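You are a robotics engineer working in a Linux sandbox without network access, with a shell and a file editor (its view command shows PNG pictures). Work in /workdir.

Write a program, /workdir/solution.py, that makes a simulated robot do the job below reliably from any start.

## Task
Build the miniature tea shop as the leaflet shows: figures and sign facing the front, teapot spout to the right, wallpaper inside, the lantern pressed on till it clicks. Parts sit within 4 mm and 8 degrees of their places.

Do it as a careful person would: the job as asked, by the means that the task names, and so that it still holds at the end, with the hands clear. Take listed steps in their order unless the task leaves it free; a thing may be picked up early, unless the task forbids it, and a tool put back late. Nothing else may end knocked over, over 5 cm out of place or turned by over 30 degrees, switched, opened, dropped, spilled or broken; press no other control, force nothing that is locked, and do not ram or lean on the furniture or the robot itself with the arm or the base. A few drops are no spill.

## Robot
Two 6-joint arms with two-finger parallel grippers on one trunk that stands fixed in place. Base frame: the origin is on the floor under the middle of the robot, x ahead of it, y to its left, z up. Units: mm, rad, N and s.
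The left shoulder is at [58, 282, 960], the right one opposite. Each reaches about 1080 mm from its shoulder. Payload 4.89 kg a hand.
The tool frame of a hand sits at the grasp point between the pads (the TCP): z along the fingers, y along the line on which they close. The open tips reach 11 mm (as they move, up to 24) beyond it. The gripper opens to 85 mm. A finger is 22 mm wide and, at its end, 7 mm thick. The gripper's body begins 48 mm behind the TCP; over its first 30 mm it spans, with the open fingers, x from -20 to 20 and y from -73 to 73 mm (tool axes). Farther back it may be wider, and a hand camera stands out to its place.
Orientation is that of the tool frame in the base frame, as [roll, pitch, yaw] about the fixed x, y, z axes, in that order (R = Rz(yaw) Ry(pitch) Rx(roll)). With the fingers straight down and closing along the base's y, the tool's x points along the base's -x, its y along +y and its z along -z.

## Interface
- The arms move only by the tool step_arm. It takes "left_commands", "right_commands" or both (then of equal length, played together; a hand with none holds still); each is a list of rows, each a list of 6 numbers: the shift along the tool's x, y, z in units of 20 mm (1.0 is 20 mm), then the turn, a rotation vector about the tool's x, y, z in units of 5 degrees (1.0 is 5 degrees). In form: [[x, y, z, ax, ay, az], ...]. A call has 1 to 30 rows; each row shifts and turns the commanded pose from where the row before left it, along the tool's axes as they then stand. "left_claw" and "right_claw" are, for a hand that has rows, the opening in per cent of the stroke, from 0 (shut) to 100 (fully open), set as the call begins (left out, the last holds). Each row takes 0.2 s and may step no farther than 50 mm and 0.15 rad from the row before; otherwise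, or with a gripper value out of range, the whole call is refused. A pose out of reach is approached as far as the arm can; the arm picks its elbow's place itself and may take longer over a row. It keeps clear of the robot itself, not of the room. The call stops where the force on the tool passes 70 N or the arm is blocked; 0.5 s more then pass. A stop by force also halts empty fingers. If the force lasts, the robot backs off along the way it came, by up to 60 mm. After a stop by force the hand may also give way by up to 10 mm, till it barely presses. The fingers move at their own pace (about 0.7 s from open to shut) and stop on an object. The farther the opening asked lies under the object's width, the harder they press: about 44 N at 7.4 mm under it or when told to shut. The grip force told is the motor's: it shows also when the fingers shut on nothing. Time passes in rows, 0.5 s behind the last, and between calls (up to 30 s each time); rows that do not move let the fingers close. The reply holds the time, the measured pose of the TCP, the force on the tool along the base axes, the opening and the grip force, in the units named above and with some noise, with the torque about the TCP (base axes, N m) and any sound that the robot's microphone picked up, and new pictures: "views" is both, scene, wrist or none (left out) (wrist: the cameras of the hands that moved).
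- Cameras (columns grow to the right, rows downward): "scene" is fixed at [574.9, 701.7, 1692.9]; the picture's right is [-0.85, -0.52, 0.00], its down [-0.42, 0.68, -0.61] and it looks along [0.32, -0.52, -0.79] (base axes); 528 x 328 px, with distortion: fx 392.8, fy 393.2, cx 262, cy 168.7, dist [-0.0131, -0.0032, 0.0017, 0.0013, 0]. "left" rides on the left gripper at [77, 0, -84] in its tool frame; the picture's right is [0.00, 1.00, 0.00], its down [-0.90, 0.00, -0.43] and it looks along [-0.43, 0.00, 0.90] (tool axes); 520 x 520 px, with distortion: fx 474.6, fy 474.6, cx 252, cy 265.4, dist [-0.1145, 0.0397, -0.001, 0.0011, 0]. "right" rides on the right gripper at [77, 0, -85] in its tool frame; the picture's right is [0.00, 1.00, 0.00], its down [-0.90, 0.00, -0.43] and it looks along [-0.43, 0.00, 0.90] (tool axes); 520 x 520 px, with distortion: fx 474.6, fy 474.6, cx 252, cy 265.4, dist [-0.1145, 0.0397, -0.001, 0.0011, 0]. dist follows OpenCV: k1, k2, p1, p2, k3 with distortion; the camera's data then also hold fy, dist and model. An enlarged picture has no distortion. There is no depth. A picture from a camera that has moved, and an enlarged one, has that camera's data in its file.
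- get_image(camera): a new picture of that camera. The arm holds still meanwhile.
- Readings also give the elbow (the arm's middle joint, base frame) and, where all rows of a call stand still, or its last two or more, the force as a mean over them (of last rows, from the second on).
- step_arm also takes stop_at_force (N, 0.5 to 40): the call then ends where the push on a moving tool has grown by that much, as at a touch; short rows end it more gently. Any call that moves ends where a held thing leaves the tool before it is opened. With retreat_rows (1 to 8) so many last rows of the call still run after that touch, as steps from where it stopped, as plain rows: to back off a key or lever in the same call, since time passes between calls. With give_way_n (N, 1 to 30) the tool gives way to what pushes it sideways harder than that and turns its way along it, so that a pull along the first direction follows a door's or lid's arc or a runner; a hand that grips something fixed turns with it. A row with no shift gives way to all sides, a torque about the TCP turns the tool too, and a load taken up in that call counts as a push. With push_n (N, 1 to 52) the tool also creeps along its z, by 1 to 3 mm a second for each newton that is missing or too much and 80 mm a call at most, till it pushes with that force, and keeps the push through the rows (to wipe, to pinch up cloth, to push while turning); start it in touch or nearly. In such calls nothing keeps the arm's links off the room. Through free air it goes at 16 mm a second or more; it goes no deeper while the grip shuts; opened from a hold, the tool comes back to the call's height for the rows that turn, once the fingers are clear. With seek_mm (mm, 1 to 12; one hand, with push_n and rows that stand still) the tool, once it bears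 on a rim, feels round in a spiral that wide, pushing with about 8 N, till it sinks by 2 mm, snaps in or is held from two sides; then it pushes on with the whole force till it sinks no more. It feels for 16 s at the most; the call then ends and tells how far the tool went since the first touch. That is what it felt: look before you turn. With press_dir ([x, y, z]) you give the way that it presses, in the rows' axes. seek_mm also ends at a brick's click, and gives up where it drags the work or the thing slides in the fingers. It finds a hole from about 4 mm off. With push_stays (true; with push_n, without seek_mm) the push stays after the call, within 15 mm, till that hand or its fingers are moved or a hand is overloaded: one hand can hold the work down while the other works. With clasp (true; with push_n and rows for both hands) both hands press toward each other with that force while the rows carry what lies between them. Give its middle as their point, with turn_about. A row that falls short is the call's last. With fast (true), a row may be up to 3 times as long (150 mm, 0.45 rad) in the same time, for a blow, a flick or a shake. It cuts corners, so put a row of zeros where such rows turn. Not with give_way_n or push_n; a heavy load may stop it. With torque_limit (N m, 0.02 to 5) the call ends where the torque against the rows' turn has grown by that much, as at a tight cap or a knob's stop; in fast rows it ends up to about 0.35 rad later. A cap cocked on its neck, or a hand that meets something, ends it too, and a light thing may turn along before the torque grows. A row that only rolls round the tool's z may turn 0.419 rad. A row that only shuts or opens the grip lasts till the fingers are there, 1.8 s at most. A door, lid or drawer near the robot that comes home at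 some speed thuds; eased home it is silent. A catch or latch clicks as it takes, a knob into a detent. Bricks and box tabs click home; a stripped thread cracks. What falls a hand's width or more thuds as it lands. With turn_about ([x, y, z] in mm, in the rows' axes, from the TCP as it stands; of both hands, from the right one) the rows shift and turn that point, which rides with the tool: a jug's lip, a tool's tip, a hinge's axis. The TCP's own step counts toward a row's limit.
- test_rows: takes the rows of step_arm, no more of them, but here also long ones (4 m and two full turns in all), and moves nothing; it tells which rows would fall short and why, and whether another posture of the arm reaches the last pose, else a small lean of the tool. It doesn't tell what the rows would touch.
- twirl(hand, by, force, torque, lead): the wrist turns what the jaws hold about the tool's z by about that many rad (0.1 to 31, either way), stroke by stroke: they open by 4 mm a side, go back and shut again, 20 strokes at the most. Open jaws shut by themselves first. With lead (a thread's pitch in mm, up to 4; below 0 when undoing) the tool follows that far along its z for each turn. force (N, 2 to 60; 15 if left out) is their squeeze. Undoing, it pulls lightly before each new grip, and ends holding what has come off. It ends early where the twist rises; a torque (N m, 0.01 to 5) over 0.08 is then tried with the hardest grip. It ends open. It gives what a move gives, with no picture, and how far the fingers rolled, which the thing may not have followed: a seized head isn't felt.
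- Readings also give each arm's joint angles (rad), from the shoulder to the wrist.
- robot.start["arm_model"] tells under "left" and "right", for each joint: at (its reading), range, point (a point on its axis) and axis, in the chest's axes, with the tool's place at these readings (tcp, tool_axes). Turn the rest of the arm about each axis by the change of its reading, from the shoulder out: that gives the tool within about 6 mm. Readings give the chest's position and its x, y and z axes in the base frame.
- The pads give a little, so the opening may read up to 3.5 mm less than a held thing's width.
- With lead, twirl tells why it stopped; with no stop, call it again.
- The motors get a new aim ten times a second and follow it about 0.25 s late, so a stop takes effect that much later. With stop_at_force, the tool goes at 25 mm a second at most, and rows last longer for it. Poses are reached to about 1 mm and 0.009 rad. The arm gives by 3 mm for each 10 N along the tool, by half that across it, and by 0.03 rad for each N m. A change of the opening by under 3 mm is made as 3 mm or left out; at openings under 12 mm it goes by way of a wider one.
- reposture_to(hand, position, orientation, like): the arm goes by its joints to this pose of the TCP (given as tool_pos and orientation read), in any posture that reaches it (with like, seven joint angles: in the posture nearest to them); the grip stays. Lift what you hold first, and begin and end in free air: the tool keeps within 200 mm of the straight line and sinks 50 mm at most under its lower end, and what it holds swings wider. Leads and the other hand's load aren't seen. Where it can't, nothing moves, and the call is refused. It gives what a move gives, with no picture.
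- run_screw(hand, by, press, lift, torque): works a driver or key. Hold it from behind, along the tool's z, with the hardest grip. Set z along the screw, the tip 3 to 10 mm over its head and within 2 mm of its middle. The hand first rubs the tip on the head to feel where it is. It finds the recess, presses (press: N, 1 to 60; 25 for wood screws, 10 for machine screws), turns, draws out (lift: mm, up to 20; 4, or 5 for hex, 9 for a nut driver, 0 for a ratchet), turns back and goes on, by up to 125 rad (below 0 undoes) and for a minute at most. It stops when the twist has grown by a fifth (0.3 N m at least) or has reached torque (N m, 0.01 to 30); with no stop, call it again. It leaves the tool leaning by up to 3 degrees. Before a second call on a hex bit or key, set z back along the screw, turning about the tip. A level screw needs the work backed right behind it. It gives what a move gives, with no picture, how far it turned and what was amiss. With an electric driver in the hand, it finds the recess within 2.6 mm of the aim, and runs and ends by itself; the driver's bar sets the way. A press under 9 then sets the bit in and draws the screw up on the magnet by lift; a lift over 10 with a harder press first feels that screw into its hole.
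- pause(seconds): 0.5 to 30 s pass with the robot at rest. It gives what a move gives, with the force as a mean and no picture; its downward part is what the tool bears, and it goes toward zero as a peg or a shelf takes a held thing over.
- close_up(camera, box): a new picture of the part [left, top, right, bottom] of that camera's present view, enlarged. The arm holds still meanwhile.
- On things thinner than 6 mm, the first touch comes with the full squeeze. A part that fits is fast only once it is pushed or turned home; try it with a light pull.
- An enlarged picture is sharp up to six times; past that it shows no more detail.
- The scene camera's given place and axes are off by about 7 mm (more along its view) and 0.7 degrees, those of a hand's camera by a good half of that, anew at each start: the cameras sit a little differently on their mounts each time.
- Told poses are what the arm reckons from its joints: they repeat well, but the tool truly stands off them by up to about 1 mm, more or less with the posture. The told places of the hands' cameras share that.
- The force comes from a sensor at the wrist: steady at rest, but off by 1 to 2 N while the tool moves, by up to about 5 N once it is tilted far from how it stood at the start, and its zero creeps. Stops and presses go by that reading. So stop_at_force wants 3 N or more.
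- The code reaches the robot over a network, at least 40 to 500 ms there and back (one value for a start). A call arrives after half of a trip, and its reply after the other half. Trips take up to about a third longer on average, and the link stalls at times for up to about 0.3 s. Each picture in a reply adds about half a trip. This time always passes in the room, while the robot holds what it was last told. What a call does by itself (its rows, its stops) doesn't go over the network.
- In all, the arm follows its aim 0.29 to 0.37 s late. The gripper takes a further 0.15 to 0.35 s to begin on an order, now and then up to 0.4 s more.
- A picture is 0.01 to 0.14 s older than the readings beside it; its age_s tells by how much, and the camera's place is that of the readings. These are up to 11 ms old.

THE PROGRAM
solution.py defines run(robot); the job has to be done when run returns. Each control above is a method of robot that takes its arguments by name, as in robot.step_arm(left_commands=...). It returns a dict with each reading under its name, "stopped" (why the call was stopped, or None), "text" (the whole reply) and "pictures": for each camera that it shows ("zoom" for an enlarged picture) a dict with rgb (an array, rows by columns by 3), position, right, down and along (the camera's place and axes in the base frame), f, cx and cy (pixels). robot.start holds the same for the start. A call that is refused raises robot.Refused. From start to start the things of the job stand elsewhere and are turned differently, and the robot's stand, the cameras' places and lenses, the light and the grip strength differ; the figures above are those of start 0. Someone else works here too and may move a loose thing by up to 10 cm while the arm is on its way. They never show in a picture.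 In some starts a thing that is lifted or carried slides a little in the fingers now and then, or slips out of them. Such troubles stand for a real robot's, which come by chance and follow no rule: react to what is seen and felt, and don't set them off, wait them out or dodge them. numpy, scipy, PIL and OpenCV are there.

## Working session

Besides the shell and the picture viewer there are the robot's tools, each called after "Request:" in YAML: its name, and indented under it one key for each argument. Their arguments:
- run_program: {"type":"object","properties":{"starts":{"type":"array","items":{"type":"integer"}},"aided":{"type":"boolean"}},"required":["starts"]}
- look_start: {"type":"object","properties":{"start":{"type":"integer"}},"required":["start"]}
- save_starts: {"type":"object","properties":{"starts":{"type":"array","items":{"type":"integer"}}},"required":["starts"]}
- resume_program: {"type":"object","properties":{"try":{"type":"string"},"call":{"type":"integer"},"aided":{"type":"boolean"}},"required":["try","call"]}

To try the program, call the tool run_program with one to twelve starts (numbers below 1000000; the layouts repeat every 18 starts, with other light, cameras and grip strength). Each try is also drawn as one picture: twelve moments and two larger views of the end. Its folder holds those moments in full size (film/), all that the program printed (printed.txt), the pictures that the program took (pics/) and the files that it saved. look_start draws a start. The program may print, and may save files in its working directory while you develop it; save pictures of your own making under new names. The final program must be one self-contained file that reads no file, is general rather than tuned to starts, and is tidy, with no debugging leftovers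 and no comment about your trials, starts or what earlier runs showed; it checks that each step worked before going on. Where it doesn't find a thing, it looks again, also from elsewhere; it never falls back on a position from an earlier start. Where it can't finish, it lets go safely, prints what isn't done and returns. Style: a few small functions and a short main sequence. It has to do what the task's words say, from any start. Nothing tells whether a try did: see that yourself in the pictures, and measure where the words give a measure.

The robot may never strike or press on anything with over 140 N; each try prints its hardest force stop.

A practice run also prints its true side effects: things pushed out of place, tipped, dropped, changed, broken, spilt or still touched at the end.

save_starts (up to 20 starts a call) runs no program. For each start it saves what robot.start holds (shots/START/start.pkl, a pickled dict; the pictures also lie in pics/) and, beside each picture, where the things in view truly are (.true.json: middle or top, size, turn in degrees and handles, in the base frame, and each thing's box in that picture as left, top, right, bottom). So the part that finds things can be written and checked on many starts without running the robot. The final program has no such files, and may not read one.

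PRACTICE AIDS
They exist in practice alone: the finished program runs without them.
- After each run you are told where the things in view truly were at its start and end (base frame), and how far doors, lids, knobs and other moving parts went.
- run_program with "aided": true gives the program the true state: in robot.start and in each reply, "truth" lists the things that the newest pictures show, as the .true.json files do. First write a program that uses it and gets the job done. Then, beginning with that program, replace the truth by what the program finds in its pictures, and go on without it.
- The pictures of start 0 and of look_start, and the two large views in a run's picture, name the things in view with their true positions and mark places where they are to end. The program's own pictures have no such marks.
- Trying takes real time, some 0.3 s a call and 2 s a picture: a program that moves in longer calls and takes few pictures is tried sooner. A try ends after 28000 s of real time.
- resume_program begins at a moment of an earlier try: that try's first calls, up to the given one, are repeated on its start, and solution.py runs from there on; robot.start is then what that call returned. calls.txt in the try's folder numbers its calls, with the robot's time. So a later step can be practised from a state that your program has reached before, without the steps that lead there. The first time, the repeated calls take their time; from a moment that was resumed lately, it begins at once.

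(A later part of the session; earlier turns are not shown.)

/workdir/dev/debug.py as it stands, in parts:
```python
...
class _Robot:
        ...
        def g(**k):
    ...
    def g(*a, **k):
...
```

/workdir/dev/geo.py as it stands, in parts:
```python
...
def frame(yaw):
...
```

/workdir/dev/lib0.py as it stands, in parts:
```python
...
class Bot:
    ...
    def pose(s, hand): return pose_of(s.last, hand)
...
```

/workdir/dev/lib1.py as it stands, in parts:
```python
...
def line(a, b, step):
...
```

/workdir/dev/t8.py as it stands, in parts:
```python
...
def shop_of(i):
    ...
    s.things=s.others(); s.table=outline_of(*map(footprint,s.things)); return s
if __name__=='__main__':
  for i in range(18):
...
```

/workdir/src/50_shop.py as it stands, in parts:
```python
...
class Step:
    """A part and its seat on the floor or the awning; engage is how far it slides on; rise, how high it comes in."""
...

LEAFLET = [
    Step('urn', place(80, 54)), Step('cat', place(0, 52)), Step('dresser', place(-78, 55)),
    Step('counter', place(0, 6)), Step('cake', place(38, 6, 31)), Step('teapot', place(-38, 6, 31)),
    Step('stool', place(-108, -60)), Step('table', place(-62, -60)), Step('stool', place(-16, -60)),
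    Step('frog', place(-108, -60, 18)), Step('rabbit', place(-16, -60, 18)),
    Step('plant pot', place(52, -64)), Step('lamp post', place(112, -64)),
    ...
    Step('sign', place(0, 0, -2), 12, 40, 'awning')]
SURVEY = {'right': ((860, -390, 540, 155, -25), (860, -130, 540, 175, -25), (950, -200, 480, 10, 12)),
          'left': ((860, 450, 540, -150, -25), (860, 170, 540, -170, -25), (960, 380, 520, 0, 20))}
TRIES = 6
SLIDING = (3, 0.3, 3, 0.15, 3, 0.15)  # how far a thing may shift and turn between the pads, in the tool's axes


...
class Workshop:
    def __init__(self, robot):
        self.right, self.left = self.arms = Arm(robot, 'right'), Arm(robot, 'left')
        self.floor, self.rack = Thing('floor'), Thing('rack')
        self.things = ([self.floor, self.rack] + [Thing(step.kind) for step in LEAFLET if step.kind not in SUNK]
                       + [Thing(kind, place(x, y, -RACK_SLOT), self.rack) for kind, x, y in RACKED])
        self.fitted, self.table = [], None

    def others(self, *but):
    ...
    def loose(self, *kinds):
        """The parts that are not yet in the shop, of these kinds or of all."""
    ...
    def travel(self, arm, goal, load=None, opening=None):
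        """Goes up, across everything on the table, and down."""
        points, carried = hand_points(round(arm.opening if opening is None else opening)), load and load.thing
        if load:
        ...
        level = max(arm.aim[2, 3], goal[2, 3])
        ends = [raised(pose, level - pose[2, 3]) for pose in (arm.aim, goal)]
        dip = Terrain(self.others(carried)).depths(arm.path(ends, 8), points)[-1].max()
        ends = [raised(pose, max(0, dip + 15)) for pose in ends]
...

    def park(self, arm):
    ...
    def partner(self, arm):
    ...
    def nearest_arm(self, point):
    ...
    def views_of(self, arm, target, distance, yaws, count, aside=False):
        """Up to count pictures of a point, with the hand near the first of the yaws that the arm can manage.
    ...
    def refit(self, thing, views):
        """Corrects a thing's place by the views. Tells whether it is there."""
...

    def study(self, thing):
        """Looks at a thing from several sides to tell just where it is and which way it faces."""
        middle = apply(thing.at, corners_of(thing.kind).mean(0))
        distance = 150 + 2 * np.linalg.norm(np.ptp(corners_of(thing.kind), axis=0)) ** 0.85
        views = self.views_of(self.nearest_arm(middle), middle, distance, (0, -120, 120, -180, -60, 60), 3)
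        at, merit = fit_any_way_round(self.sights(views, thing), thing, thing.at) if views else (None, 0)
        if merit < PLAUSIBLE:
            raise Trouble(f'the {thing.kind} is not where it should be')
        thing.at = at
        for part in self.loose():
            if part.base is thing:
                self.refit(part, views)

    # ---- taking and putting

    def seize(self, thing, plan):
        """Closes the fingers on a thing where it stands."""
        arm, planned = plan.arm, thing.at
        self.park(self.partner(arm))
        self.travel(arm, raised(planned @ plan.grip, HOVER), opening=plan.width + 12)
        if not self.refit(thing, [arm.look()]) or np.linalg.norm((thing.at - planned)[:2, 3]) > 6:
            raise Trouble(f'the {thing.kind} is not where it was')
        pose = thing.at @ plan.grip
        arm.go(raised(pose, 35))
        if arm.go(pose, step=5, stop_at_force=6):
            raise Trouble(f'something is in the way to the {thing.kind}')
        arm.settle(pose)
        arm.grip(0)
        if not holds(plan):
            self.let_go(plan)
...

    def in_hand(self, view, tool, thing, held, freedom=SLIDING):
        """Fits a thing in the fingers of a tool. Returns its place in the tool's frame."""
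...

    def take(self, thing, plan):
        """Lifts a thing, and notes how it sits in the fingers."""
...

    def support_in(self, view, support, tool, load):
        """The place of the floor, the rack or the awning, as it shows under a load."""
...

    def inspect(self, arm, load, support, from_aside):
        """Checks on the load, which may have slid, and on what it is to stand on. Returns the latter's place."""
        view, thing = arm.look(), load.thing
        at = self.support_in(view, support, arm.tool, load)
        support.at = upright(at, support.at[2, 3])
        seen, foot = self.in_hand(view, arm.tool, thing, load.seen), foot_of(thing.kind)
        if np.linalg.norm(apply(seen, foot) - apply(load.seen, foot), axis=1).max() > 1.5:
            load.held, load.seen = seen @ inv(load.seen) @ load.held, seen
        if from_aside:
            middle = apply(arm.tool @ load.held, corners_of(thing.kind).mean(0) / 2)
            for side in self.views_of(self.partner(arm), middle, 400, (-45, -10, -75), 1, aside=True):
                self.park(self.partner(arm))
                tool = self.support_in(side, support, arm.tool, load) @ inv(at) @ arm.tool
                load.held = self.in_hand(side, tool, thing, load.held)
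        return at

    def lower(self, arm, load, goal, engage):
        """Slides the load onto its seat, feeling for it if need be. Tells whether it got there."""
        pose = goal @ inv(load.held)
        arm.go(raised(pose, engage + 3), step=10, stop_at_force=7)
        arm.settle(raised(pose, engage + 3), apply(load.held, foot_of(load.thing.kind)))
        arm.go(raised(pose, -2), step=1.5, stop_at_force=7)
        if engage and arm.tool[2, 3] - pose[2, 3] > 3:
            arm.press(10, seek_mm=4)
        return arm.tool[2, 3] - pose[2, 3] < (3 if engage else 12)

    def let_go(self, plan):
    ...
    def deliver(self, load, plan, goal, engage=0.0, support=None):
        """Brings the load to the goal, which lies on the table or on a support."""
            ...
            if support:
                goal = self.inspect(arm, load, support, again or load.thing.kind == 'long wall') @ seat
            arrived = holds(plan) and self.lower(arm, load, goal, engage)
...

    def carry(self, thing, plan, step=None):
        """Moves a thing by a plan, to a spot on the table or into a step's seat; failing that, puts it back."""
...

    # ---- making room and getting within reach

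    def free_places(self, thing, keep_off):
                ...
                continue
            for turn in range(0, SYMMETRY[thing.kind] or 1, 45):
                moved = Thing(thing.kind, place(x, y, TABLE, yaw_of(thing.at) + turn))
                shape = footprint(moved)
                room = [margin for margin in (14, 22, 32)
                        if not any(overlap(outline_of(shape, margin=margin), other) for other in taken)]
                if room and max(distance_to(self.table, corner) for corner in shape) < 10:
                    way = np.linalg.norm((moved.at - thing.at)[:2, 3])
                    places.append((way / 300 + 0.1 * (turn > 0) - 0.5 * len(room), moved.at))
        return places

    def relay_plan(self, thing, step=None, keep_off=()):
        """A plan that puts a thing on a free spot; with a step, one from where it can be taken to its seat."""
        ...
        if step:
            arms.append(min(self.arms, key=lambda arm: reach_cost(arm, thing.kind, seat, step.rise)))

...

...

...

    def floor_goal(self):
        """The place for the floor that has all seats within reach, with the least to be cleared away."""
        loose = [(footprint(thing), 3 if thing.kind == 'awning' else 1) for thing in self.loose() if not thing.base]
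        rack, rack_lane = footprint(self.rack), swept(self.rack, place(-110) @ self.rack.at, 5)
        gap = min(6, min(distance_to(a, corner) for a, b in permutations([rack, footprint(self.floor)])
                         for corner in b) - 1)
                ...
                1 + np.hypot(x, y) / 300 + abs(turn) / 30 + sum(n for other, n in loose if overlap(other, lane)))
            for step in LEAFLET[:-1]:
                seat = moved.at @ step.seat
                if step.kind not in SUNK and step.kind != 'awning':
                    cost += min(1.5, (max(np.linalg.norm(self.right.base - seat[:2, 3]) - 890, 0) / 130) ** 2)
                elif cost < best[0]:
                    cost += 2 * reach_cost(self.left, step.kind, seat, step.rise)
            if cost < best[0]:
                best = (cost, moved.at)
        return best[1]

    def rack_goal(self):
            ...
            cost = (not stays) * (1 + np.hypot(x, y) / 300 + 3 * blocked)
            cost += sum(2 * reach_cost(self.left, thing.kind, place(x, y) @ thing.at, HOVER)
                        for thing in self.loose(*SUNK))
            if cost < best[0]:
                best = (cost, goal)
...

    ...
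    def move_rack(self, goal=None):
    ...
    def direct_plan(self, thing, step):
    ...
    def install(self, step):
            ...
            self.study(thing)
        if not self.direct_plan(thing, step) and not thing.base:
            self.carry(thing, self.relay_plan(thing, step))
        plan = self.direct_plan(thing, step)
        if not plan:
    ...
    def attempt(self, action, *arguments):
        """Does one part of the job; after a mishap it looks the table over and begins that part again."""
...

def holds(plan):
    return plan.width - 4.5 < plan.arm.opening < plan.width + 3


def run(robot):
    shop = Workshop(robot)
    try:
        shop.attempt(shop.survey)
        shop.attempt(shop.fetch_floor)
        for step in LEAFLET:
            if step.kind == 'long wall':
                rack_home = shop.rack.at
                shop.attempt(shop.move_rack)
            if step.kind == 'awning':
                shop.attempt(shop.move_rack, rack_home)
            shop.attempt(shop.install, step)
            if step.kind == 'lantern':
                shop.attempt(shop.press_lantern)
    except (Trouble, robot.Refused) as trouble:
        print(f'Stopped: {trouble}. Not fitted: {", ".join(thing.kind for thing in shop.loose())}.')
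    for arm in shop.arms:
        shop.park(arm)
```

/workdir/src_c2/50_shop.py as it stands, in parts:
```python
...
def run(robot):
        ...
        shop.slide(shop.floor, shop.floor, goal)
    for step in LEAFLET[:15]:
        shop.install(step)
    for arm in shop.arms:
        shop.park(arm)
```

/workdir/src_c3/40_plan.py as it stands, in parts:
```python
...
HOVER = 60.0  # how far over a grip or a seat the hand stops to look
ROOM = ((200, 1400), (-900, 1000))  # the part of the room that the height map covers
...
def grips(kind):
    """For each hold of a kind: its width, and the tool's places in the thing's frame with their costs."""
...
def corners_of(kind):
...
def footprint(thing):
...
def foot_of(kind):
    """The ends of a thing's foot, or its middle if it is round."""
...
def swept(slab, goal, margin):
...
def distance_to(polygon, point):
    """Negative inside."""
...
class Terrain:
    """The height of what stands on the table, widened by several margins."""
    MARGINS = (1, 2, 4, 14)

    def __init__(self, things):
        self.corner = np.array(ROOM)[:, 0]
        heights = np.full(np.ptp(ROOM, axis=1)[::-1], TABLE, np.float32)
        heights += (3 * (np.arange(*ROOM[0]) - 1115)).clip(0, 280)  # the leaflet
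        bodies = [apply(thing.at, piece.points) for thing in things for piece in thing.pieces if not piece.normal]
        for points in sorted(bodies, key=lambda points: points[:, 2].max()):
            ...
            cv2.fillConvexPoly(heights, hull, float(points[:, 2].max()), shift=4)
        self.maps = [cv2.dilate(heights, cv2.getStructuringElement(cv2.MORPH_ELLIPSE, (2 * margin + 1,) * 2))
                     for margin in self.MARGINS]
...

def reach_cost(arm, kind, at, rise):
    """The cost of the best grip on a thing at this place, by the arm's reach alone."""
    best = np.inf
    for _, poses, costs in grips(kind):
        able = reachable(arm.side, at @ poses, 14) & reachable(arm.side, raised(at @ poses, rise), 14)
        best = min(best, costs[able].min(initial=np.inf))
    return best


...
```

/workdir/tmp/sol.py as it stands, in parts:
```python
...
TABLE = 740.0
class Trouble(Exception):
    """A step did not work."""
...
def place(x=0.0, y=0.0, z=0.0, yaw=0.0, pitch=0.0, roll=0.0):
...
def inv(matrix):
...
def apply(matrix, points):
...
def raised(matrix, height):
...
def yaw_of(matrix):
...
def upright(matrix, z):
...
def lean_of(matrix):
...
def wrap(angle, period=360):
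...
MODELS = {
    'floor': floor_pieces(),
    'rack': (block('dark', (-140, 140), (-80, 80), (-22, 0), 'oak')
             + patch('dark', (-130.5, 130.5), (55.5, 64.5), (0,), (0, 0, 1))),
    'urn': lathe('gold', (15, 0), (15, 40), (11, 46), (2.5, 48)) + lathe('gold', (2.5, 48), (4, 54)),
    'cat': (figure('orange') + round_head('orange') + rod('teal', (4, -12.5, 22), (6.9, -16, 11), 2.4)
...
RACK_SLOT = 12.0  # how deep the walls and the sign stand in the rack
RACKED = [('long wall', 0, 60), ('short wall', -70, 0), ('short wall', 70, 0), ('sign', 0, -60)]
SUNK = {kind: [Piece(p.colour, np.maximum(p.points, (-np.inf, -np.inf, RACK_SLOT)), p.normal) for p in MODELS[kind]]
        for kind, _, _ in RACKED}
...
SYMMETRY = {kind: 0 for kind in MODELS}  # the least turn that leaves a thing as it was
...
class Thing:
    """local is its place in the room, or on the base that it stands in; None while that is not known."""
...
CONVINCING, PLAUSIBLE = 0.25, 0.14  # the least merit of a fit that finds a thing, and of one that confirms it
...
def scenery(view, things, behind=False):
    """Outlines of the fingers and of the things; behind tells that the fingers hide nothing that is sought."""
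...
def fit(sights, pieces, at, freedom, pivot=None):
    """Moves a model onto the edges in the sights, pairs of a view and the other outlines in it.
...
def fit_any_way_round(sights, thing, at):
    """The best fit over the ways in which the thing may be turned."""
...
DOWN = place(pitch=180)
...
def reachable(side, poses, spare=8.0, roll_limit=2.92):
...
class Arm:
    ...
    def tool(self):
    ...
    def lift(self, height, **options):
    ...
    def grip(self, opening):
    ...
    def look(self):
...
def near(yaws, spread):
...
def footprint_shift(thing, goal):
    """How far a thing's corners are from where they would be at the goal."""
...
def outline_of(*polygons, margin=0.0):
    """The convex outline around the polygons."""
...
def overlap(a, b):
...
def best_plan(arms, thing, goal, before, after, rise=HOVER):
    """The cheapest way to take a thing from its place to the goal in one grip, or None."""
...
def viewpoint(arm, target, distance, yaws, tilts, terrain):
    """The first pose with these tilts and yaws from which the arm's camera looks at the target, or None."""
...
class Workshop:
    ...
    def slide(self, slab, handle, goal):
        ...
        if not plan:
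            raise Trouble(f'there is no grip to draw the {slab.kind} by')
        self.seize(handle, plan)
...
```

```bash
cd /workdir && python - <<'E'
def sub(f,a,b):
    s=open(f).read(); assert s.count(a)==1,(f,a,s.count(a)); open(f,'w').write(s.replace(a,b))
P='src/40_plan.py'; S='src/50_shop.py'
sub(P,'''def reach_cost(arm, kind, at, rise):
    """The cost of the best grip on a thing at this place, by the arm's reach alone."""
    best = np.inf
    for _, poses, costs in grips(kind):
        able = reachable(arm.side, at @ poses, 14) & reachable(arm.side, raised(at @ poses, rise), 14)
        best = min(best, costs[able].min(initial=np.inf))
    return best
''','''def reach_cost(arm, kind, *places):
    """The cost of the best grip that serves at and over all these places of a thing, by the arm's reach alone."""
    best = np.inf
    for _, poses, costs in grips(kind):
        able = [reachable(arm.side, raised(at @ poses, rise), 18, 2.8) for at in places for rise in (0, HOVER)]
        best = min(best, costs[np.all(able, 0)].min(initial=np.inf))
    return best
''')
sub(P,'''    """The height of what stands on the table, widened by several margins."""
    MARGINS = (1, 2, 4, 14)

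    def __init__(self, things):
''','''    """The height of what stands on the table, widened by several margins, and nowhere under the ground."""
    MARGINS = (1, 2, 4, 14)

    def __init__(self, things, ground=TABLE):
''')
sub(P,'''        self.maps = [cv2.dilate(heights, cv2''','''        heights = heights.clip(ground)
        self.maps = [cv2.dilate(heights, cv2''')
sub(S,'''        dip = Terrain(self.others(carried)).depths''','''        dip = Terrain(self.others(carried), TABLE + TALLEST).depths''')
sub(S,'''TRIES = 6
''','''TRIES = 6
TALLEST = 75.0  # of the loose parts, which may have been moved unseen
''')
sub(S,'''reach_cost(arm, thing.kind, seat, step.rise)))''','''reach_cost(arm, thing.kind, seat)))''')

s=open(S).read()
a=s.index('    def study(self, thing):'); b=s.index('    # ---- taking and putting')
s=s[:a]+'''    def study(self, thing):
        """Looks at a thing from several sides to tell just where it is and which way it faces."""
        middle = apply(thing.at, corners_of(thing.kind).mean(0))
        distance = 150 + 2 * np.linalg.norm(np.ptp(corners_of(thing.kind), axis=0)) ** 0.85
        views = self.views_of(self.nearest_arm(middle), middle, distance, (0, -120, 120, -180, -60, 60), 3)
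        for view in views if thing.base else []:
            self.anchor(view, thing.base, thing.base.at, self.others(thing.base))
        sights = self.sights(views, thing)
        at, merit = fit_any_way_round(sights, thing, thing.at) if views else (None, 0)
        if merit < PLAUSIBLE:
            thing.local = thing.base = None
            raise Trouble(f'the {thing.kind} is not where it should be')
        thing.at = fit(sights, thing.pieces, at, (2, 2, 3, 0.7, 2, 2))[0] if thing.base else at
        for part in self.loose():
            if part.base is thing:
                self.refit(part, views)

    def locate(self, view, support, others):
        """The place at which the floor, the rack or the awning shows in a view."""
        at, share, _ = fit([(view, scenery(view, others))], support.pieces, support.at, (3, 3, 1, 0.15, 0.15, 1))
        if share < 0.45:
            raise Trouble(f'the {support.kind} is not where it was')
        return at

    def anchor(self, view, support, at, others):
        """Shifts a view's camera so that the support shows at the given place."""
        view.told = at @ inv(self.locate(view, support, others)) @ view.told

'''+s[b:]
a=s.index('    def in_hand(self'); b=s.index('    def take(self')
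s=s[:a]+'''    def in_hand(self, views, tool, thing, held):
        """Fits a thing that may have slid between the pads. Returns its place in the tool's frame."""
        sights = [(view, scenery(view, self.others(thing), behind=True)) for view in views]
        return inv(tool) @ fit(sights, MODELS[thing.kind], tool @ held, SLIDING, tool)[0]

'''+s[b:]
a=s.index('    def support_in(self'); b=s.index('    def lower(self')
s=s[:a]+'''    def inspect(self, arm, load, support, from_aside):
        """Checks on the load, which may have slid, and on what it is to stand on. Returns the latter's place."""
        view, thing = arm.look(), load.thing
        carried = Thing(thing.kind, arm.tool @ load.held)
        around = self.others(support, thing) + [carried]
        at = self.locate(view, support, around)
        support.at = upright(at, support.at[2, 3])
        if thing.kind not in SUNK:  # the hand's own camera sees a wall or the sign only edge-on
            seen, foot = self.in_hand([view], arm.tool, thing, load.seen), foot_of(thing.kind)
            if np.linalg.norm(apply(seen, foot) - apply(load.seen, foot), axis=1).max() > 1.8:
                load.held, load.seen = seen @ inv(load.seen) @ load.held, seen
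        if from_aside or thing.kind in SUNK:
            other, middle = self.partner(arm), apply(carried.at, corners_of(thing.kind).mean(0) / 2)
            yaws = sorted((-45, -10, -80), key=lambda yaw: -abs(wrap(yaw * other.side - yaw_of(carried.at), 180)))
            views = self.views_of(other, middle, 400, yaws, 2, aside=True)
            self.park(other)
            for side in views:
                self.anchor(side, support, at, around)
            load.held = self.in_hand(views, arm.tool, thing, load.held) if views else load.held
        return at

'''+s[b:]
open(S,'w').write(s)
sub(S,'''        return arm.tool[2, 3] - pose[2, 3] < (3 if engage else 12)''','''        return arm.tool[2, 3] - pose[2, 3] < (4.5 if engage else 12)''')
sub(S,'''support, again or load.thing.kind == 'long wall') @ seat''','''support, again) @ seat''')
s=open(S).read()
a=s.index('    def carry(self'); b=s.index('    # ---- making room')
s=s[:a]+'''    def put_back(self, load, plan):
        """Returns a load to where it was taken from; failing that, sets it down under the hand."""
        thing = load.thing
        try:
            self.deliver(load, plan, thing.at, RACK_SLOT if thing.base else 0, thing.base)
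        except Trouble:
            if holds(plan):
                plan.arm.lift(-3 * HOVER, step=5, stop_at_force=5)
        self.let_go(plan)

    def confirm(self, thing, arm):
        """Makes sure that a thing stands where it was put: at a glance if it is small, else from several sides."""
        meant, small = thing.local, thing.kind not in SUNK and thing.kind != 'awning'
        if not (small and self.refit(thing, [arm.look()]) and sits(thing, meant)):
            thing.local = meant
            self.study(thing)
        if thing.base:
            if not sits(thing, meant):
                raise Trouble(f'the {thing.kind} does not sit right')
            thing.local = meant

    def carry(self, thing, plan, step=None):
        """Moves a thing by a plan, to a spot on the table or into a step's seat."""
        support = step and self.support(step)
        seat = inv(support.at) @ plan.goal if step else plan.goal
        load = self.take(thing, plan)
        try:
            self.deliver(load, plan, plan.goal, step.engage if step else 0, support)
        except Trouble:
            if holds(plan):
                self.put_back(load, plan)
            raise
        self.let_go(plan)
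        thing.local, thing.base = seat, support
        self.confirm(thing, plan.arm)

'''+s[b:]
open(S,'w').write(s)
sub(S,'''            for step in LEAFLET[:-1]:
                seat = moved.at @ step.seat
                if step.kind not in SUNK and step.kind != 'awning':
                    cost += min(1.5, (max(np.linalg.norm(self.right.base - seat[:2, 3]) - 890, 0) / 130) ** 2)
                elif cost < best[0]:
                    cost += 2 * reach_cost(self.left, step.kind, seat, step.rise)
            if cost < best[0]:
''','''            for step in LEAFLET[:15]:
                beyond = np.linalg.norm(self.right.base - (moved.at @ step.seat)[:2, 3]) - 890
                cost += min(1.5, (max(beyond, 0) / 130) ** 2)
            if cost < best[0]:
                cost += self.wall_cost(drawn, moved.at) + 3 * reach_cost(self.left, 'awning', moved.at @ AWNING.seat)
            if cost < best[0]:
''')
sub(S,'''        rack, rack_lane = footprint(self.rack), swept(self.rack, place(-110) @ self.rack.at, 5)
''','''        drawn = place(-110) @ self.rack.at
        rack, rack_lane = footprint(self.rack), swept(self.rack, drawn, 5)
''')
sub(S,'''            cost += sum(2 * reach_cost(self.left, thing.kind, place(x, y) @ thing.at, HOVER)
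                        for thing in self.loose(*SUNK))
''','''            cost += self.wall_cost(goal, self.floor.at)
''')
sub(S,'''    def floor_goal(self):''','''    def wall_cost(self, rack, floor):
        """How hard it is to bring the remaining walls from the rack to the floor, with those at these places."""
        return sum(3 * reach_cost(self.left, step.kind, rack @ place(x, y, -RACK_SLOT), floor @ step.seat)
                   for step, (_, x, y) in list(zip(WALLS, RACKED))[3 - len(self.loose('long wall', 'short wall')):])

    def floor_goal(self):''')
s=open(S).read()
a=s.index('LEAFLET = ['); b=s.index('SURVEY = ')
s=s[:a]+'''FURNISHINGS = [
    Step('urn', place(80, 54)), Step('cat', place(0, 52)), Step('dresser', place(-78, 55)),
    Step('counter', place(0, 6)), Step('cake', place(38, 6, 31)), Step('teapot', place(-38, 6, 31)),
    Step('stool', place(-108, -60)), Step('table', place(-62, -60)), Step('stool', place(-16, -60)),
    Step('frog', place(-108, -60, 18)), Step('rabbit', place(-16, -60, 18)),
    Step('plant pot', place(52, -64)), Step('lamp post', place(112, -64)),
    Step('bush', place(52, -64, 31)), Step('lantern', place(112, -64, 67))]
WALLS = [Step('long wall', place(0, 82, -14), 14, 100), Step('short wall', place(-126, 42, -14, 90), 14, 100),
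         Step('short wall', place(126, 42, -14, -90), 14, 100)]
AWNING, SIGN = Step('awning', place(0, 42, 112), 10, 40), Step('sign', place(0, 0, -2), 12, 40, 'awning')
'''+s[b:]
open(S,'w').write(s)
sub(S,"for step in LEAFLET[:15]:","for step in FURNISHINGS:")
sub(S,"[Thing(step.kind) for step in LEAFLET if step.kind not in SUNK]","[Thing(step.kind) for step in FURNISHINGS + [AWNING]]")
sub(S,'''        if not self.direct_plan(thing, step) and not thing.base:
            self.carry(thing, self.relay_plan(thing, step))
''','''        if thing.base is self.rack and not self.direct_plan(thing, step):
            self.move_rack()
        elif not self.direct_plan(thing, step):
            self.carry(thing, self.relay_plan(thing, step))
''')
s=open(S).read()
a=s.index('def holds(plan)')
s=s[:a]+'''def holds(plan):
    return plan.width - 4.5 < plan.arm.opening < plan.width + 3


def sits(thing, seat):
    """Whether a thing is well within its tolerances of the seat on its base."""
    off, foot = inv(seat) @ thing.local, foot_of(thing.kind)
    turn = wrap(yaw_of(off), SYMMETRY[thing.kind]) if SYMMETRY[thing.kind] else 0
    return np.linalg.norm(apply(off, foot) - foot, axis=1).max() < 3 and max(abs(turn), lean_of(off)) < 5


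def build(shop):
    shop.attempt(shop.survey)
    shop.attempt(shop.fetch_floor)
    for step in FURNISHINGS:
        shop.attempt(shop.install, step)
    shop.attempt(shop.press_lantern)
    shop.attempt(shop.take_stock)
    rack_home = shop.rack.at
    shop.attempt(shop.move_rack)
    for step in WALLS:
        shop.attempt(shop.install, step)
    shop.attempt(shop.move_rack, rack_home)
    shop.attempt(shop.install, AWNING)
    shop.attempt(shop.install, SIGN)


def run(robot):
    shop = Workshop(robot)
    try:
        build(shop)
    except (Trouble, robot.Refused) as trouble:
        print(f'Stopped: {trouble}. Not fitted: {", ".join(thing.kind for thing in shop.loose())}.')
    for arm in shop.arms:
        shop.park(arm)
'''
open(S,'w').write(s)
E
grep -n "LEAFLET" src/*.py dev/*.py; python - <<'E'
import pickle,numpy as np
L=pickle.load(open('/workdir/tmp/lay0.pkl','rb'))
for i in range(18): print(i,len(L[i]),' '.join(f"{k[:4]}{a[0,3]:.0f},{a[1,3]:.0f}" for k,a in L[i]))
E
```

```text
dev/t8.py:18:    print(i,sh,tu,s.floor.at[:2,3].round(),round(yaw_of(g)),bl,[round(float(reach_cost(s.left,st.kind,s.floor.at@st.seat,st.rise)),1) for st in LEAFLET[15:19]],'rack',s.rack.at[:2,3].round(),round(yaw_of(s.rack.at)),rs,[round(float(reach_cost(s.left,t.kind,place(*rs)@t.at,60)),1) for t in s.loose(*SUNK)],round(time.time()-t0,1))
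0 18 floo908,104 dres1075,-378 coun1048,-241 urn807,-168 teap817,-86 cake880,-304 tabl961,-322 stoo697,80 stoo749,-43 plan760,-108 bush970,-137 lamp780,-332 cat692,-22 frog722,-167 rabb676,-278 long1005,434 awni719,302 lant833,-211
1 18 floo864,-40 dres978,-270 coun789,-408 urn669,-155 teap830,-254 cake730,-289 tabl985,-381 stoo903,-330 stoo883,-530 plan765,-228 bush717,52 lamp914,-221 cat664,-228 frog668,-296 rabb673,-411 long1029,269 awni1076,320 lant785,-520
2 17 floo820,47 dres664,-407 coun995,-298 urn903,-366 teap926,-166 cake827,-453 tabl857,-157 stoo818,-312 stoo836,-239 plan756,-203 bush919,-296 lamp758,-421 cat658,-149 frog674,-264 rabb676,-345 long984,417 awni710,461
3 18 floo897,149 dres1085,-312 coun808,-151 urn700,90 teap875,-49 cake968,-187 tabl965,-77 stoo671,155 stoo760,114 plan821,-37 bush678,29 lamp936,-327 cat671,-47 frog674,-148 rabb759,-309 long986,473 awni704,341 lant605,68
4 18 floo890,60 dres796,-271 coun1044,-175 urn725,49 teap869,-145 cake1034,42 tabl739,-20 stoo937,-154 stoo784,-386 plan750,-94 bush659,-184 lamp987,-342 cat651,-88 frog805,-172 rabb694,-287 long979,402 awni710,410 lant743,-172
5 18 floo919,31 dres988,-189 coun691,-52 urn876,-477 teap884,-171 cake793,-108 tabl754,122 stoo776,-198 stoo940,-243 plan825,-200 bush938,-300 lamp721,-353 cat671,-144 frog663,-207 rabb652,-297 long969,406 awni704,344 lant764,-691
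6 18 floo856,49 dres802,-354 coun1017,-221 urn846,-133 teap932,-228 cake720,-439 tabl936,-319 stoo835,-212 stoo881,-350 plan655,-49 bush663,-363 lamp1025,-319 cat661,-139 frog678,-258 rabb776,-228 long1048,400 awni851,110 lant776,-184
7 18 floo907,91 dres820,-223 coun992,-269 urn705,128 teap882,-231 cake957,-136 tabl872,-99 stoo661,-388 stoo785,-308 plan699,-23 bush758,21 lamp810,-410 cat668,-150 frog797,-131 rabb663,-312 long935,400 awni584,-13 lant761,716
8 18 floo883,47 dres891,-352 coun849,-467 urn857,-161 teap888,-232 cake1023,-88 tabl984,-161 stoo718,-222 stoo774,-268 plan794,-183 bush1011,-248 lamp734,-27 cat668,-104 frog658,-189 rabb756,-388 long995,374 awni713,374 lant683,-319
9 18 floo889,-6 dres830,-489 coun739,-524 urn674,-129 teap877,-269 cake980,-302 tabl733,26 stoo904,-213 stoo743,-411 plan755,-209 bush666,-38 lamp892,-344 cat801,-305 frog680,-306 rabb665,-374 long1003,312 awni749,419 lant593,-385
10 18 floo794,64 dres761,-87 coun895,-119 urn805,-194 teap875,-261 cake805,-432 tabl989,-278 stoo983,-358 stoo673,-395 plan689,-95 bush952,-195 lamp819,-313 cat682,-157 frog708,-222 rabb663,-339 long1024,376 awni740,371 lant617,-241
11 18 floo915,126 dres886,-257 coun996,-96 urn811,-228 teap887,-76 cake975,-174 tabl908,-170 stoo738,-257 stoo749,60 plan663,-20 bush1054,-208 lamp815,-127 cat670,84 frog655,-150 rabb737,-109 long902,485 awni665,410 lant572,20
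12 18 floo903,55 dres738,-434 coun973,-154 urn647,38 teap959,-251 cake893,-293 tabl807,-187 stoo701,39 stoo810,-420 plan818,-88 bush911,-106 lamp797,-355 cat669,-144 frog681,-200 rabb650,-291 long948,400 awni686,356 lant746,-325
13 18 floo857,111 dres980,-302 coun937,-82 urn805,-209 teap864,-141 cake842,-433 tabl1005,-162 stoo670,49 stoo870,-350 plan730,-103 bush715,-327 lamp933,-219 cat720,-172 frog670,-113 rabb685,-254 long909,456 awni686,434 lant860,-295
14 18 floo818,94 dres933,-306 coun992,-185 urn965,-90 teap835,-213 cake833,-377 tabl1010,-310 stoo649,76 stoo941,-367 plan805,-114 bush730,-311 lamp762,-384 cat669,-85 frog687,-192 rabb761,-184 long994,439 awni749,539 lant764,-115
15 18 floo876,155 dres1000,-32 coun983,-134 urn1067,250 teap837,-153 cake983,-226 tabl805,-282 stoo1038,-242 stoo672,100 plan848,-68 bush775,-91 lamp874,-283 cat697,17 frog664,-45 rabb674,-233 long933,522 awni593,293 lant665,494
16 18 floo858,55 dres765,-415 coun983,-269 urn633,-47 teap912,-226 cake981,-387 tabl995,-143 stoo896,-403 stoo786,-328 plan841,-154 bush867,-486 lamp845,-315 cat744,-223 frog681,-141 rabb688,-292 long959,371 awni692,404 lant686,-31
17 18 floo827,21 dres910,-367 coun950,-209 urn633,-65 teap754,-167 cake1033,-251 tabl1037,-94 stoo646,-369 stoo798,-306 plan833,-176 bush630,64 lamp701,-449 cat794,-253 frog695,-214 rabb656,-294 long980,357 awni695,338 lant716,-349
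```

```bash
cd /workdir && cat > dev/dry.py <<'E'
from t import *
import t8
def rand_shop(seed):
    r=np.random.default_rng(seed); s=Workshop(t8.rob)
    def put(t,f,gap):
        for _ in range(3000):
            t.local=f()
            if np.linalg.norm(s.right.base-t.at[:2,3])>1030 and t.kind not in('floor','rack','awning'): continue
            if not any(overlap(outline_of(footprint(t),margin=gap),footprint(o)) for o in s.others(t) if not o.base): return
        raise Trouble('layout')
    put(s.floor,lambda:place(r.uniform(790,925),r.uniform(-45,160),762,-90+r.uniform(-5,5) if r.random()<.5 else r.uniform(-180,180)),0)
    put(s.rack,lambda:place(r.uniform(845,1000),r.uniform(265,515),762,r.uniform(-115,-68)),18)
    for t in s.things[2:]:
        if t.kind=='awning': put(t,lambda:place(r.uniform(660,760),r.uniform(330,540),740,90+r.uniform(-25,25)),20)
    for t in s.things[2:]:
        if not t.known:
            fig=t.kind in('cat','frog','rabbit')
            put(t,lambda:place(r.uniform(645,800 if fig else 1085),r.uniform(-530,130),740,r.uniform(-180,180)),28)
    s.table=outline_of(*map(footprint,s.things)); return s
def dry(s):
    log=[]
    def carry(thing,plan,step=None):
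        sup=step and s.support(step); g=Rotation.from_matrix((plan.grip@DOWN)[:3,:3]).as_euler('xyz',degrees=True)
        if not step: log.append('r:'+thing.kind[:4])
        elif step.kind in SUNK or step is AWNING or plan.cost>2.5: log.append(f'{thing.kind[:2]}{plan.arm.name[0].upper()}{-g[1]:.0f}'+(f'c{plan.cost:.1f}' if plan.cost>2.5 else ''))
        if step and step.kind in SUNK:
            o=s.partner(plan.arm); at=raised(plan.goal,step.engage+22); mid=apply(at,corners_of(thing.kind).mean(0)/2); T=Terrain(s.others())
            n=[y for y in(-45,-10,-80) if viewpoint(o,mid,400,near([y*o.side],20),(35,28,42),T) is not None]
            if len(n)<3: log.append(f'aside{n}')
        thing.local,thing.base=(inv(sup.at)@plan.goal if step else plan.goal),sup
    def slide(slab,handle,goal):
        if footprint_shift(slab,goal)<8: return
        lane=swept(slab,goal,10)
        for thing in s.loose():
            if not thing.base and overlap(footprint(thing),lane): carry(thing,s.relay_plan(thing,keep_off=[lane]))
        if not best_plan(s.arms,handle,goal@inv(slab.at)@handle.at,Terrain(s.others()),Terrain([])): raise Trouble('no grip to draw '+slab.kind)
        log.append(f'{slab.kind}{(goal-slab.at)[:2,3].round().astype(int)}{wrap(yaw_of(goal)-yaw_of(slab.at)):.0f}'); slab.at=goal
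    s.carry,s.slide=carry,slide; s.study=lambda t:None; s.survey=s.press_lantern=s.take_stock=lambda:None
    s.attempt=lambda f,*a: f(*a) if not(a and isinstance(a[0],Step) and not s.loose(a[0].kind)) else None
    log.append(f'F{s.floor.at[0,3]:.0f},{s.floor.at[1,3]:.0f},{yaw_of(s.floor.at):.0f}')
    try: build(s)
    except Trouble as e: log.append('!!!! '+str(e))
    return ' '.join(log)
if __name__=='__main__':
    for i in range(int(sys.argv[1]),int(sys.argv[2])):
        t0=time.time()
        try: s=t8.shop_of(i) if i<18 else rand_shop(i)
        except Trouble: continue
        print(i,dry(s),f'{time.time()-t0:.0f}s',flush=True)
E
python dev/dry.py 0 18
```

```text
0 F908,104,-88 r:cat r:stoo !!!! there is no way to move the awning 9s
1 F864,-40,-87 r:urn r:bush floor[-110    0]0 rack[-90  30]0 loL-20 shL0 shL-20 rack[ 90 -30]0 awL0 siL-12 13s
2 F820,47,-30 floor[-30  60]28 r:coun rack[-50   0]0 loL0 shL0 shL-28 rack[50  0]0 awL0 siL0 13s
3 F897,149,-91 r:urn r:stoo r:stoo r:bush !!!! there is no way to move the awning 6s
4 F890,60,-87 r:urn r:tabl floor[-130   45]0 r:coun rack[-40   0]0 loL0 shL0 shL-12 rack[40  0]0 awL0 siL0 15s
5 F919,31,-90 r:coun r:cake r:tabl floor[-180   15]0 r:dres rack[-30   0]0 loL-12 shL0 shL-12 rack[30  0]0 awL0 siL0 19s
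6 F856,49,-156 r:plan floor[-60  15]-14 r:coun r:awni rack[-110    0]0 loL0 shL-28 shL0 rack[110   0]0 awR0 siL0 19s
7 F907,91,-88 r:urn r:plan r:bush floor[-160  -15]0 loL0 shL0 shL-12 awL0 siL0 13s
8 F883,47,-88 r:lamp floor[-140   30]0 rack[-60   0]0 loL0 shL0 shL-12 rack[60  0]0 awL0 siL0 12s
9 F889,-6,-91 r:urn r:tabl r:bush floor[-140   15]0 r:awni rack[-70  15]0 loL-12 shL0 shL-12 rack[ 70 -15]0 awR0 siL0 17s
10 F794,64,-177 r:awni rack[-90   0]0 loL0 shL-35 shL0 rack[90  0]0 awR0 siL0 13s
11 F915,126,-91 r:stoo floor[-120  -30]0 loL-12 shL0 shL-12 awL0 siL0 12s
12 F903,55,-175 r:urn r:stoo floor[-110   15]14 rack[-10   0]0 loL-12 shL-28 shL0 rack[10  0]0 awL0 siL0 13s
13 F857,111,-85 floor[-70 -30]0 loL-12 shL0 shL-12 awL0 siL0 11s
14 F818,94,96 floor[-40 -30]0 rack[-50 -15]0 loL0 shL0 shL0 rack[50 15]0 awL0 siL0 10s
15 F876,155,-89 r:cat r:plan floor[-70 -75]0 loL-20 shL0 shL-20 awL0 siL0 15s
16 F858,55,-29 floor[-90  30]28 r:coun rack[-30   0]0 loL0 shL0 shL-20 rack[30  0]0 awL0 siL0 13s
17 F827,21,-12 r:bush floor[-70  45]14 coR-20c4.1 rack[-50   0]0 loL0 shL0 shL-12 rack[50  0]0 awL0 siL0 12s
```

```bash
cd /workdir && ls shots/0 shots/0/pics; python - <<'E'
import pickle,cv2,numpy as np
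ims=[]
for i in (0,3,9,6,10,15):
    s=pickle.load(open(f'/workdir/shots/{i}/start.pkl','rb')); ims.append(s['pictures']['scene']['rgb'][...,::-1])
print([im.shape for im in ims])
ims=[cv2.resize(im,(528,328)) for im in ims]
cv2.imwrite('/workdir/tmp/a.png',np.vstack([np.hstack(ims[:3]),np.hstack(ims[3:])]))
E
```

```text
shots/0:
pics
start.pkl

shots/0/pics:
000_left.json
000_left.png
000_left.true.json
000_right.json
000_right.png
000_right.true.json
000_scene.json
000_scene.png
000_scene.true.json
[(328, 528, 3), (328, 528, 3), (328, 528, 3), (328, 528, 3), (328, 528, 3), (328, 528, 3)]
```

View /workdir/tmp/a.png

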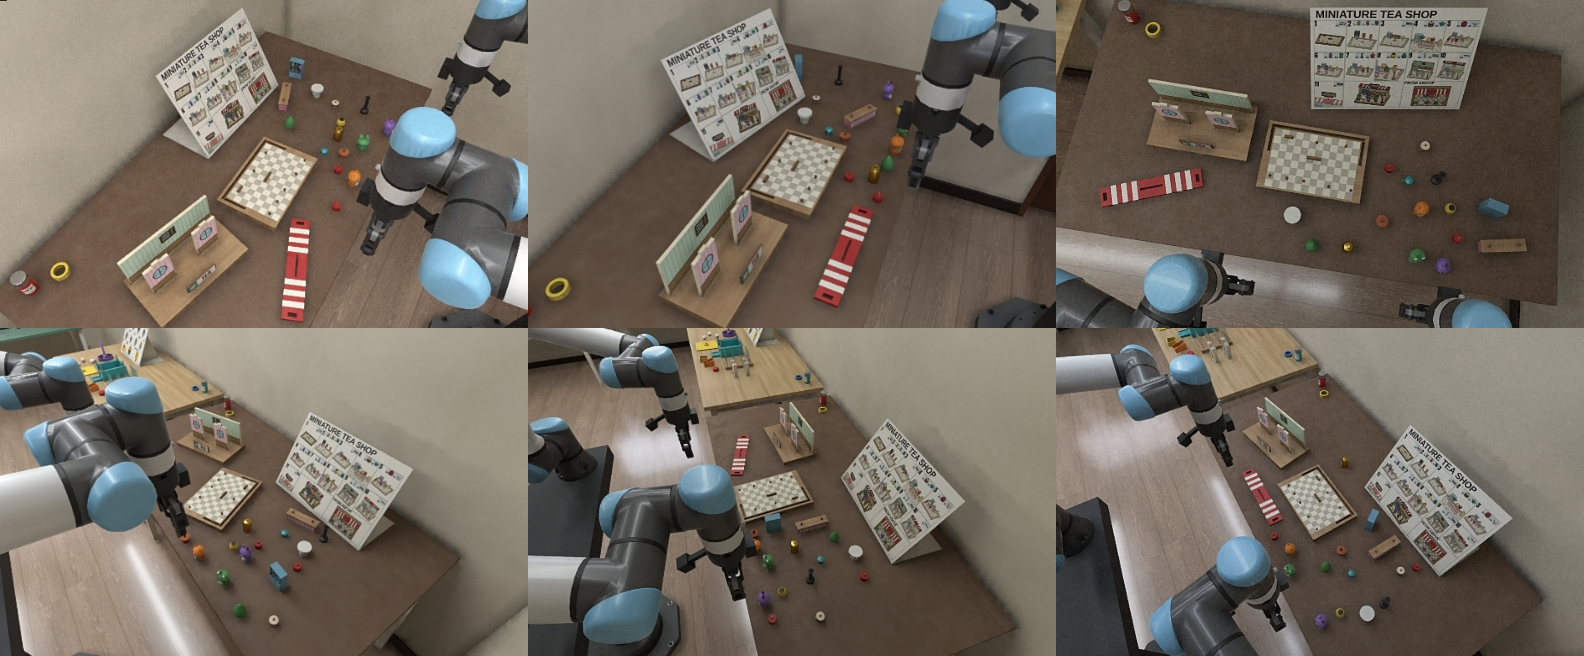

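```bash
cd /workdir && python - <<'E'
import pickle,cv2,numpy as np
ims=[]
for i in range(18):
    p=pickle.load(open(f'/workdir/shots/{i}/start.pkl','rb'))['pictures']['scene']
    ys,xs=np.meshgrid(np.arange(1100,-900,-4.),np.arange(1450,450,-4.))
    P=np.dstack([xs,ys,0*xs+740])-p['position']; d=P@p['along']
    u=P@p['right']/d*p['f']+p['cx']; v=P@p['down']/d*p['f']+p['cy']
    im=cv2.remap(p['rgb'][...,::-1].copy(),u.astype('f4'),v.astype('f4'),1)
    for x in (600,1100): cv2.line(im,(0,(1450-x)//4),(500,(1450-x)//4),(0,255,255),1)
    for y in (-600,0,800): cv2.line(im,((1100-y)//4,0),((1100-y)//4,250),(0,255,255),1)
    cv2.putText(im,str(i),(3,14),0,.5,(0,255,255)); ims.append(im)
cv2.imwrite('/workdir/tmp/a.png',np.vstack([np.hstack(ims[i:i+3]) for i in range(0,18,3)]))
E
```

```text
(no output)
```

View /workdir/tmp/a.png

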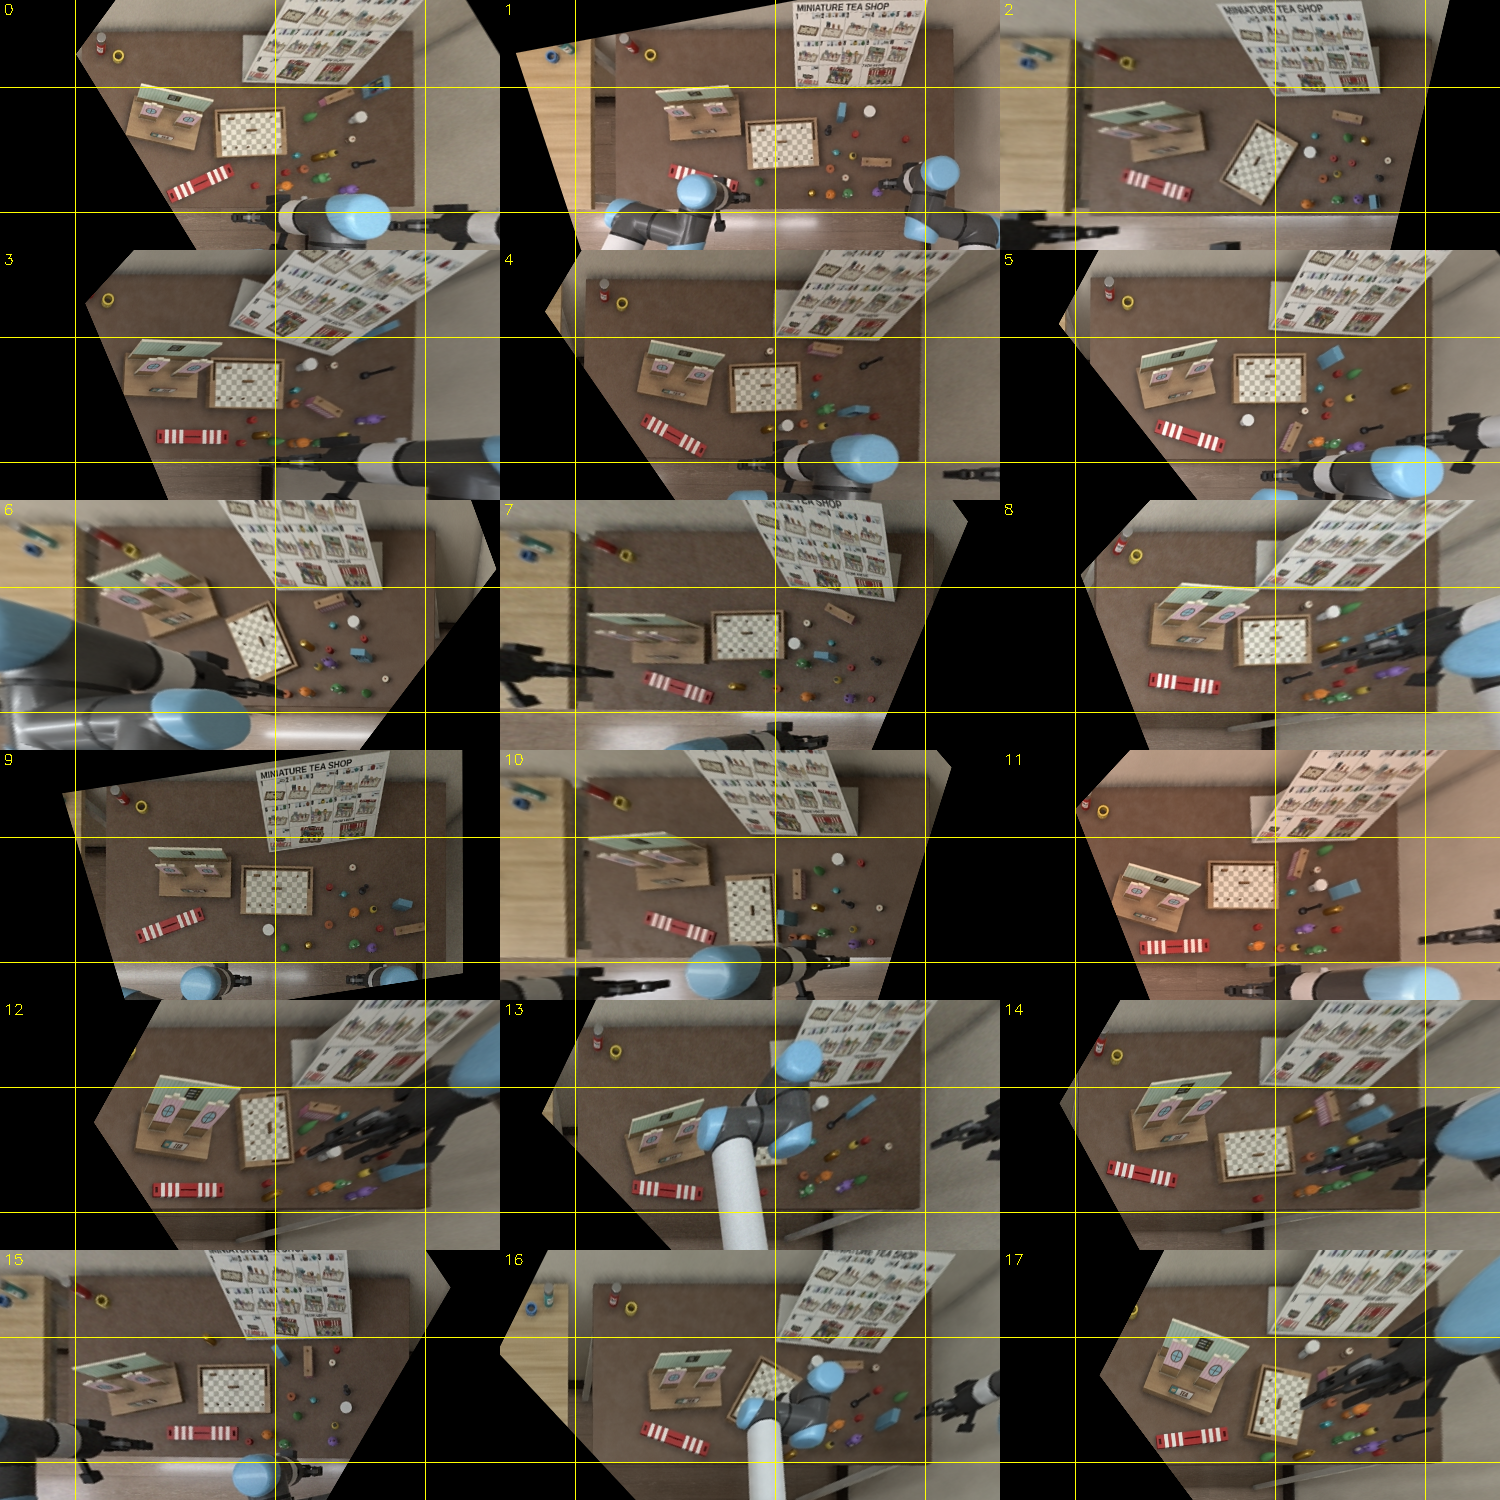

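```bash
cd /workdir && python - <<'E'
def sub(f,a,b):
    s=open(f).read(); assert s.count(a)==1,(f,a,s.count(a)); open(f,'w').write(s.replace(a,b))
P='src/40_plan.py'; S='src/50_shop.py'
sub(P,'''    """The height of what stands on the table, widened by several margins, and nowhere under the ground."""
    MARGINS = (1, 2, 4, 14)

    def __init__(self, things, ground=TABLE):
''','''    """The height of what stands on the table, widened by several margins.

    If wary, it allows for a loose part anywhere, and for a leaflet that stands well forward.
    """
    MARGINS = (1, 2, 4, 14)

    def __init__(self, things, wary=False):
''')
sub(P,'''        heights += (3 * (np.arange(*ROOM[0]) - 1115)).clip(0, 280)  # the leaflet
''','''        heights += (2.5 * (np.arange(*ROOM[0]) - (1040 if wary else 1115))).clip(0, 280)  # the leaflet
''')
sub(P,"heights = heights.clip(ground)","heights = heights.clip(TABLE + 75 * wary)")
sub(S,"Terrain(self.others(carried), TABLE + TALLEST)","Terrain(self.others(carried), wary=True)")
sub(S,"TALLEST = 75.0  # of the loose parts, which may have been moved unseen\n","")
sub(S,'''            for turn in range(0, SYMMETRY[thing.kind] or 1, 45):
                moved = Thing(thing.kind, place(x, y, TABLE, yaw_of(thing.at) + turn))
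                shape = footprint(moved)
                room = [margin for margin in (14, 22, 32)
                        if not any(overlap(outline_of(shape, margin=margin), other) for other in taken)]
                if room and max(distance_to(self.table, corner) for corner in shape) < 10:
                    way = np.linalg.norm((moved.at - thing.at)[:2, 3])
                    places.append((way / 300 + 0.1 * (turn > 0) - 0.5 * len(room), moved.at))
''','''            for index, yaw in enumerate([yaw_of(thing.at), *range(0, SYMMETRY[thing.kind], 45)]):
                moved = Thing(thing.kind, place(x, y, TABLE, yaw))
                shape = footprint(moved)
                room = [margin for margin in (10, 16, 24, 32)
                        if not any(overlap(outline_of(shape, margin=margin), other) for other in taken)]
                if room and max(distance_to(self.table, (corner + (x, y)) / 2) for corner in shape) < 5:
                    way = np.linalg.norm((moved.at - thing.at)[:2, 3])
                    places.append((way / 300 + 0.1 * (index > 0) - 0.4 * len(room), moved.at))
''')
sub(S,"3 if thing.kind == 'awning' else 1","4 if thing.kind == 'awning' else 1")
E
(python dev/dry.py 0 1; python dev/dry.py 3 4; python dev/dry.py 18 40) > tmp/d1.txt 2>&1 & python dev/dry.py 40 64 > tmp/d2.txt 2>&1; wait; cat tmp/d1.txt tmp/d2.txt | sed 's/  */ /g' | cut -c1-200
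```

```text
Still running in the background as job /tmp/bash_jobs.1000/ca8b70509ba9 (pid 3164).
```

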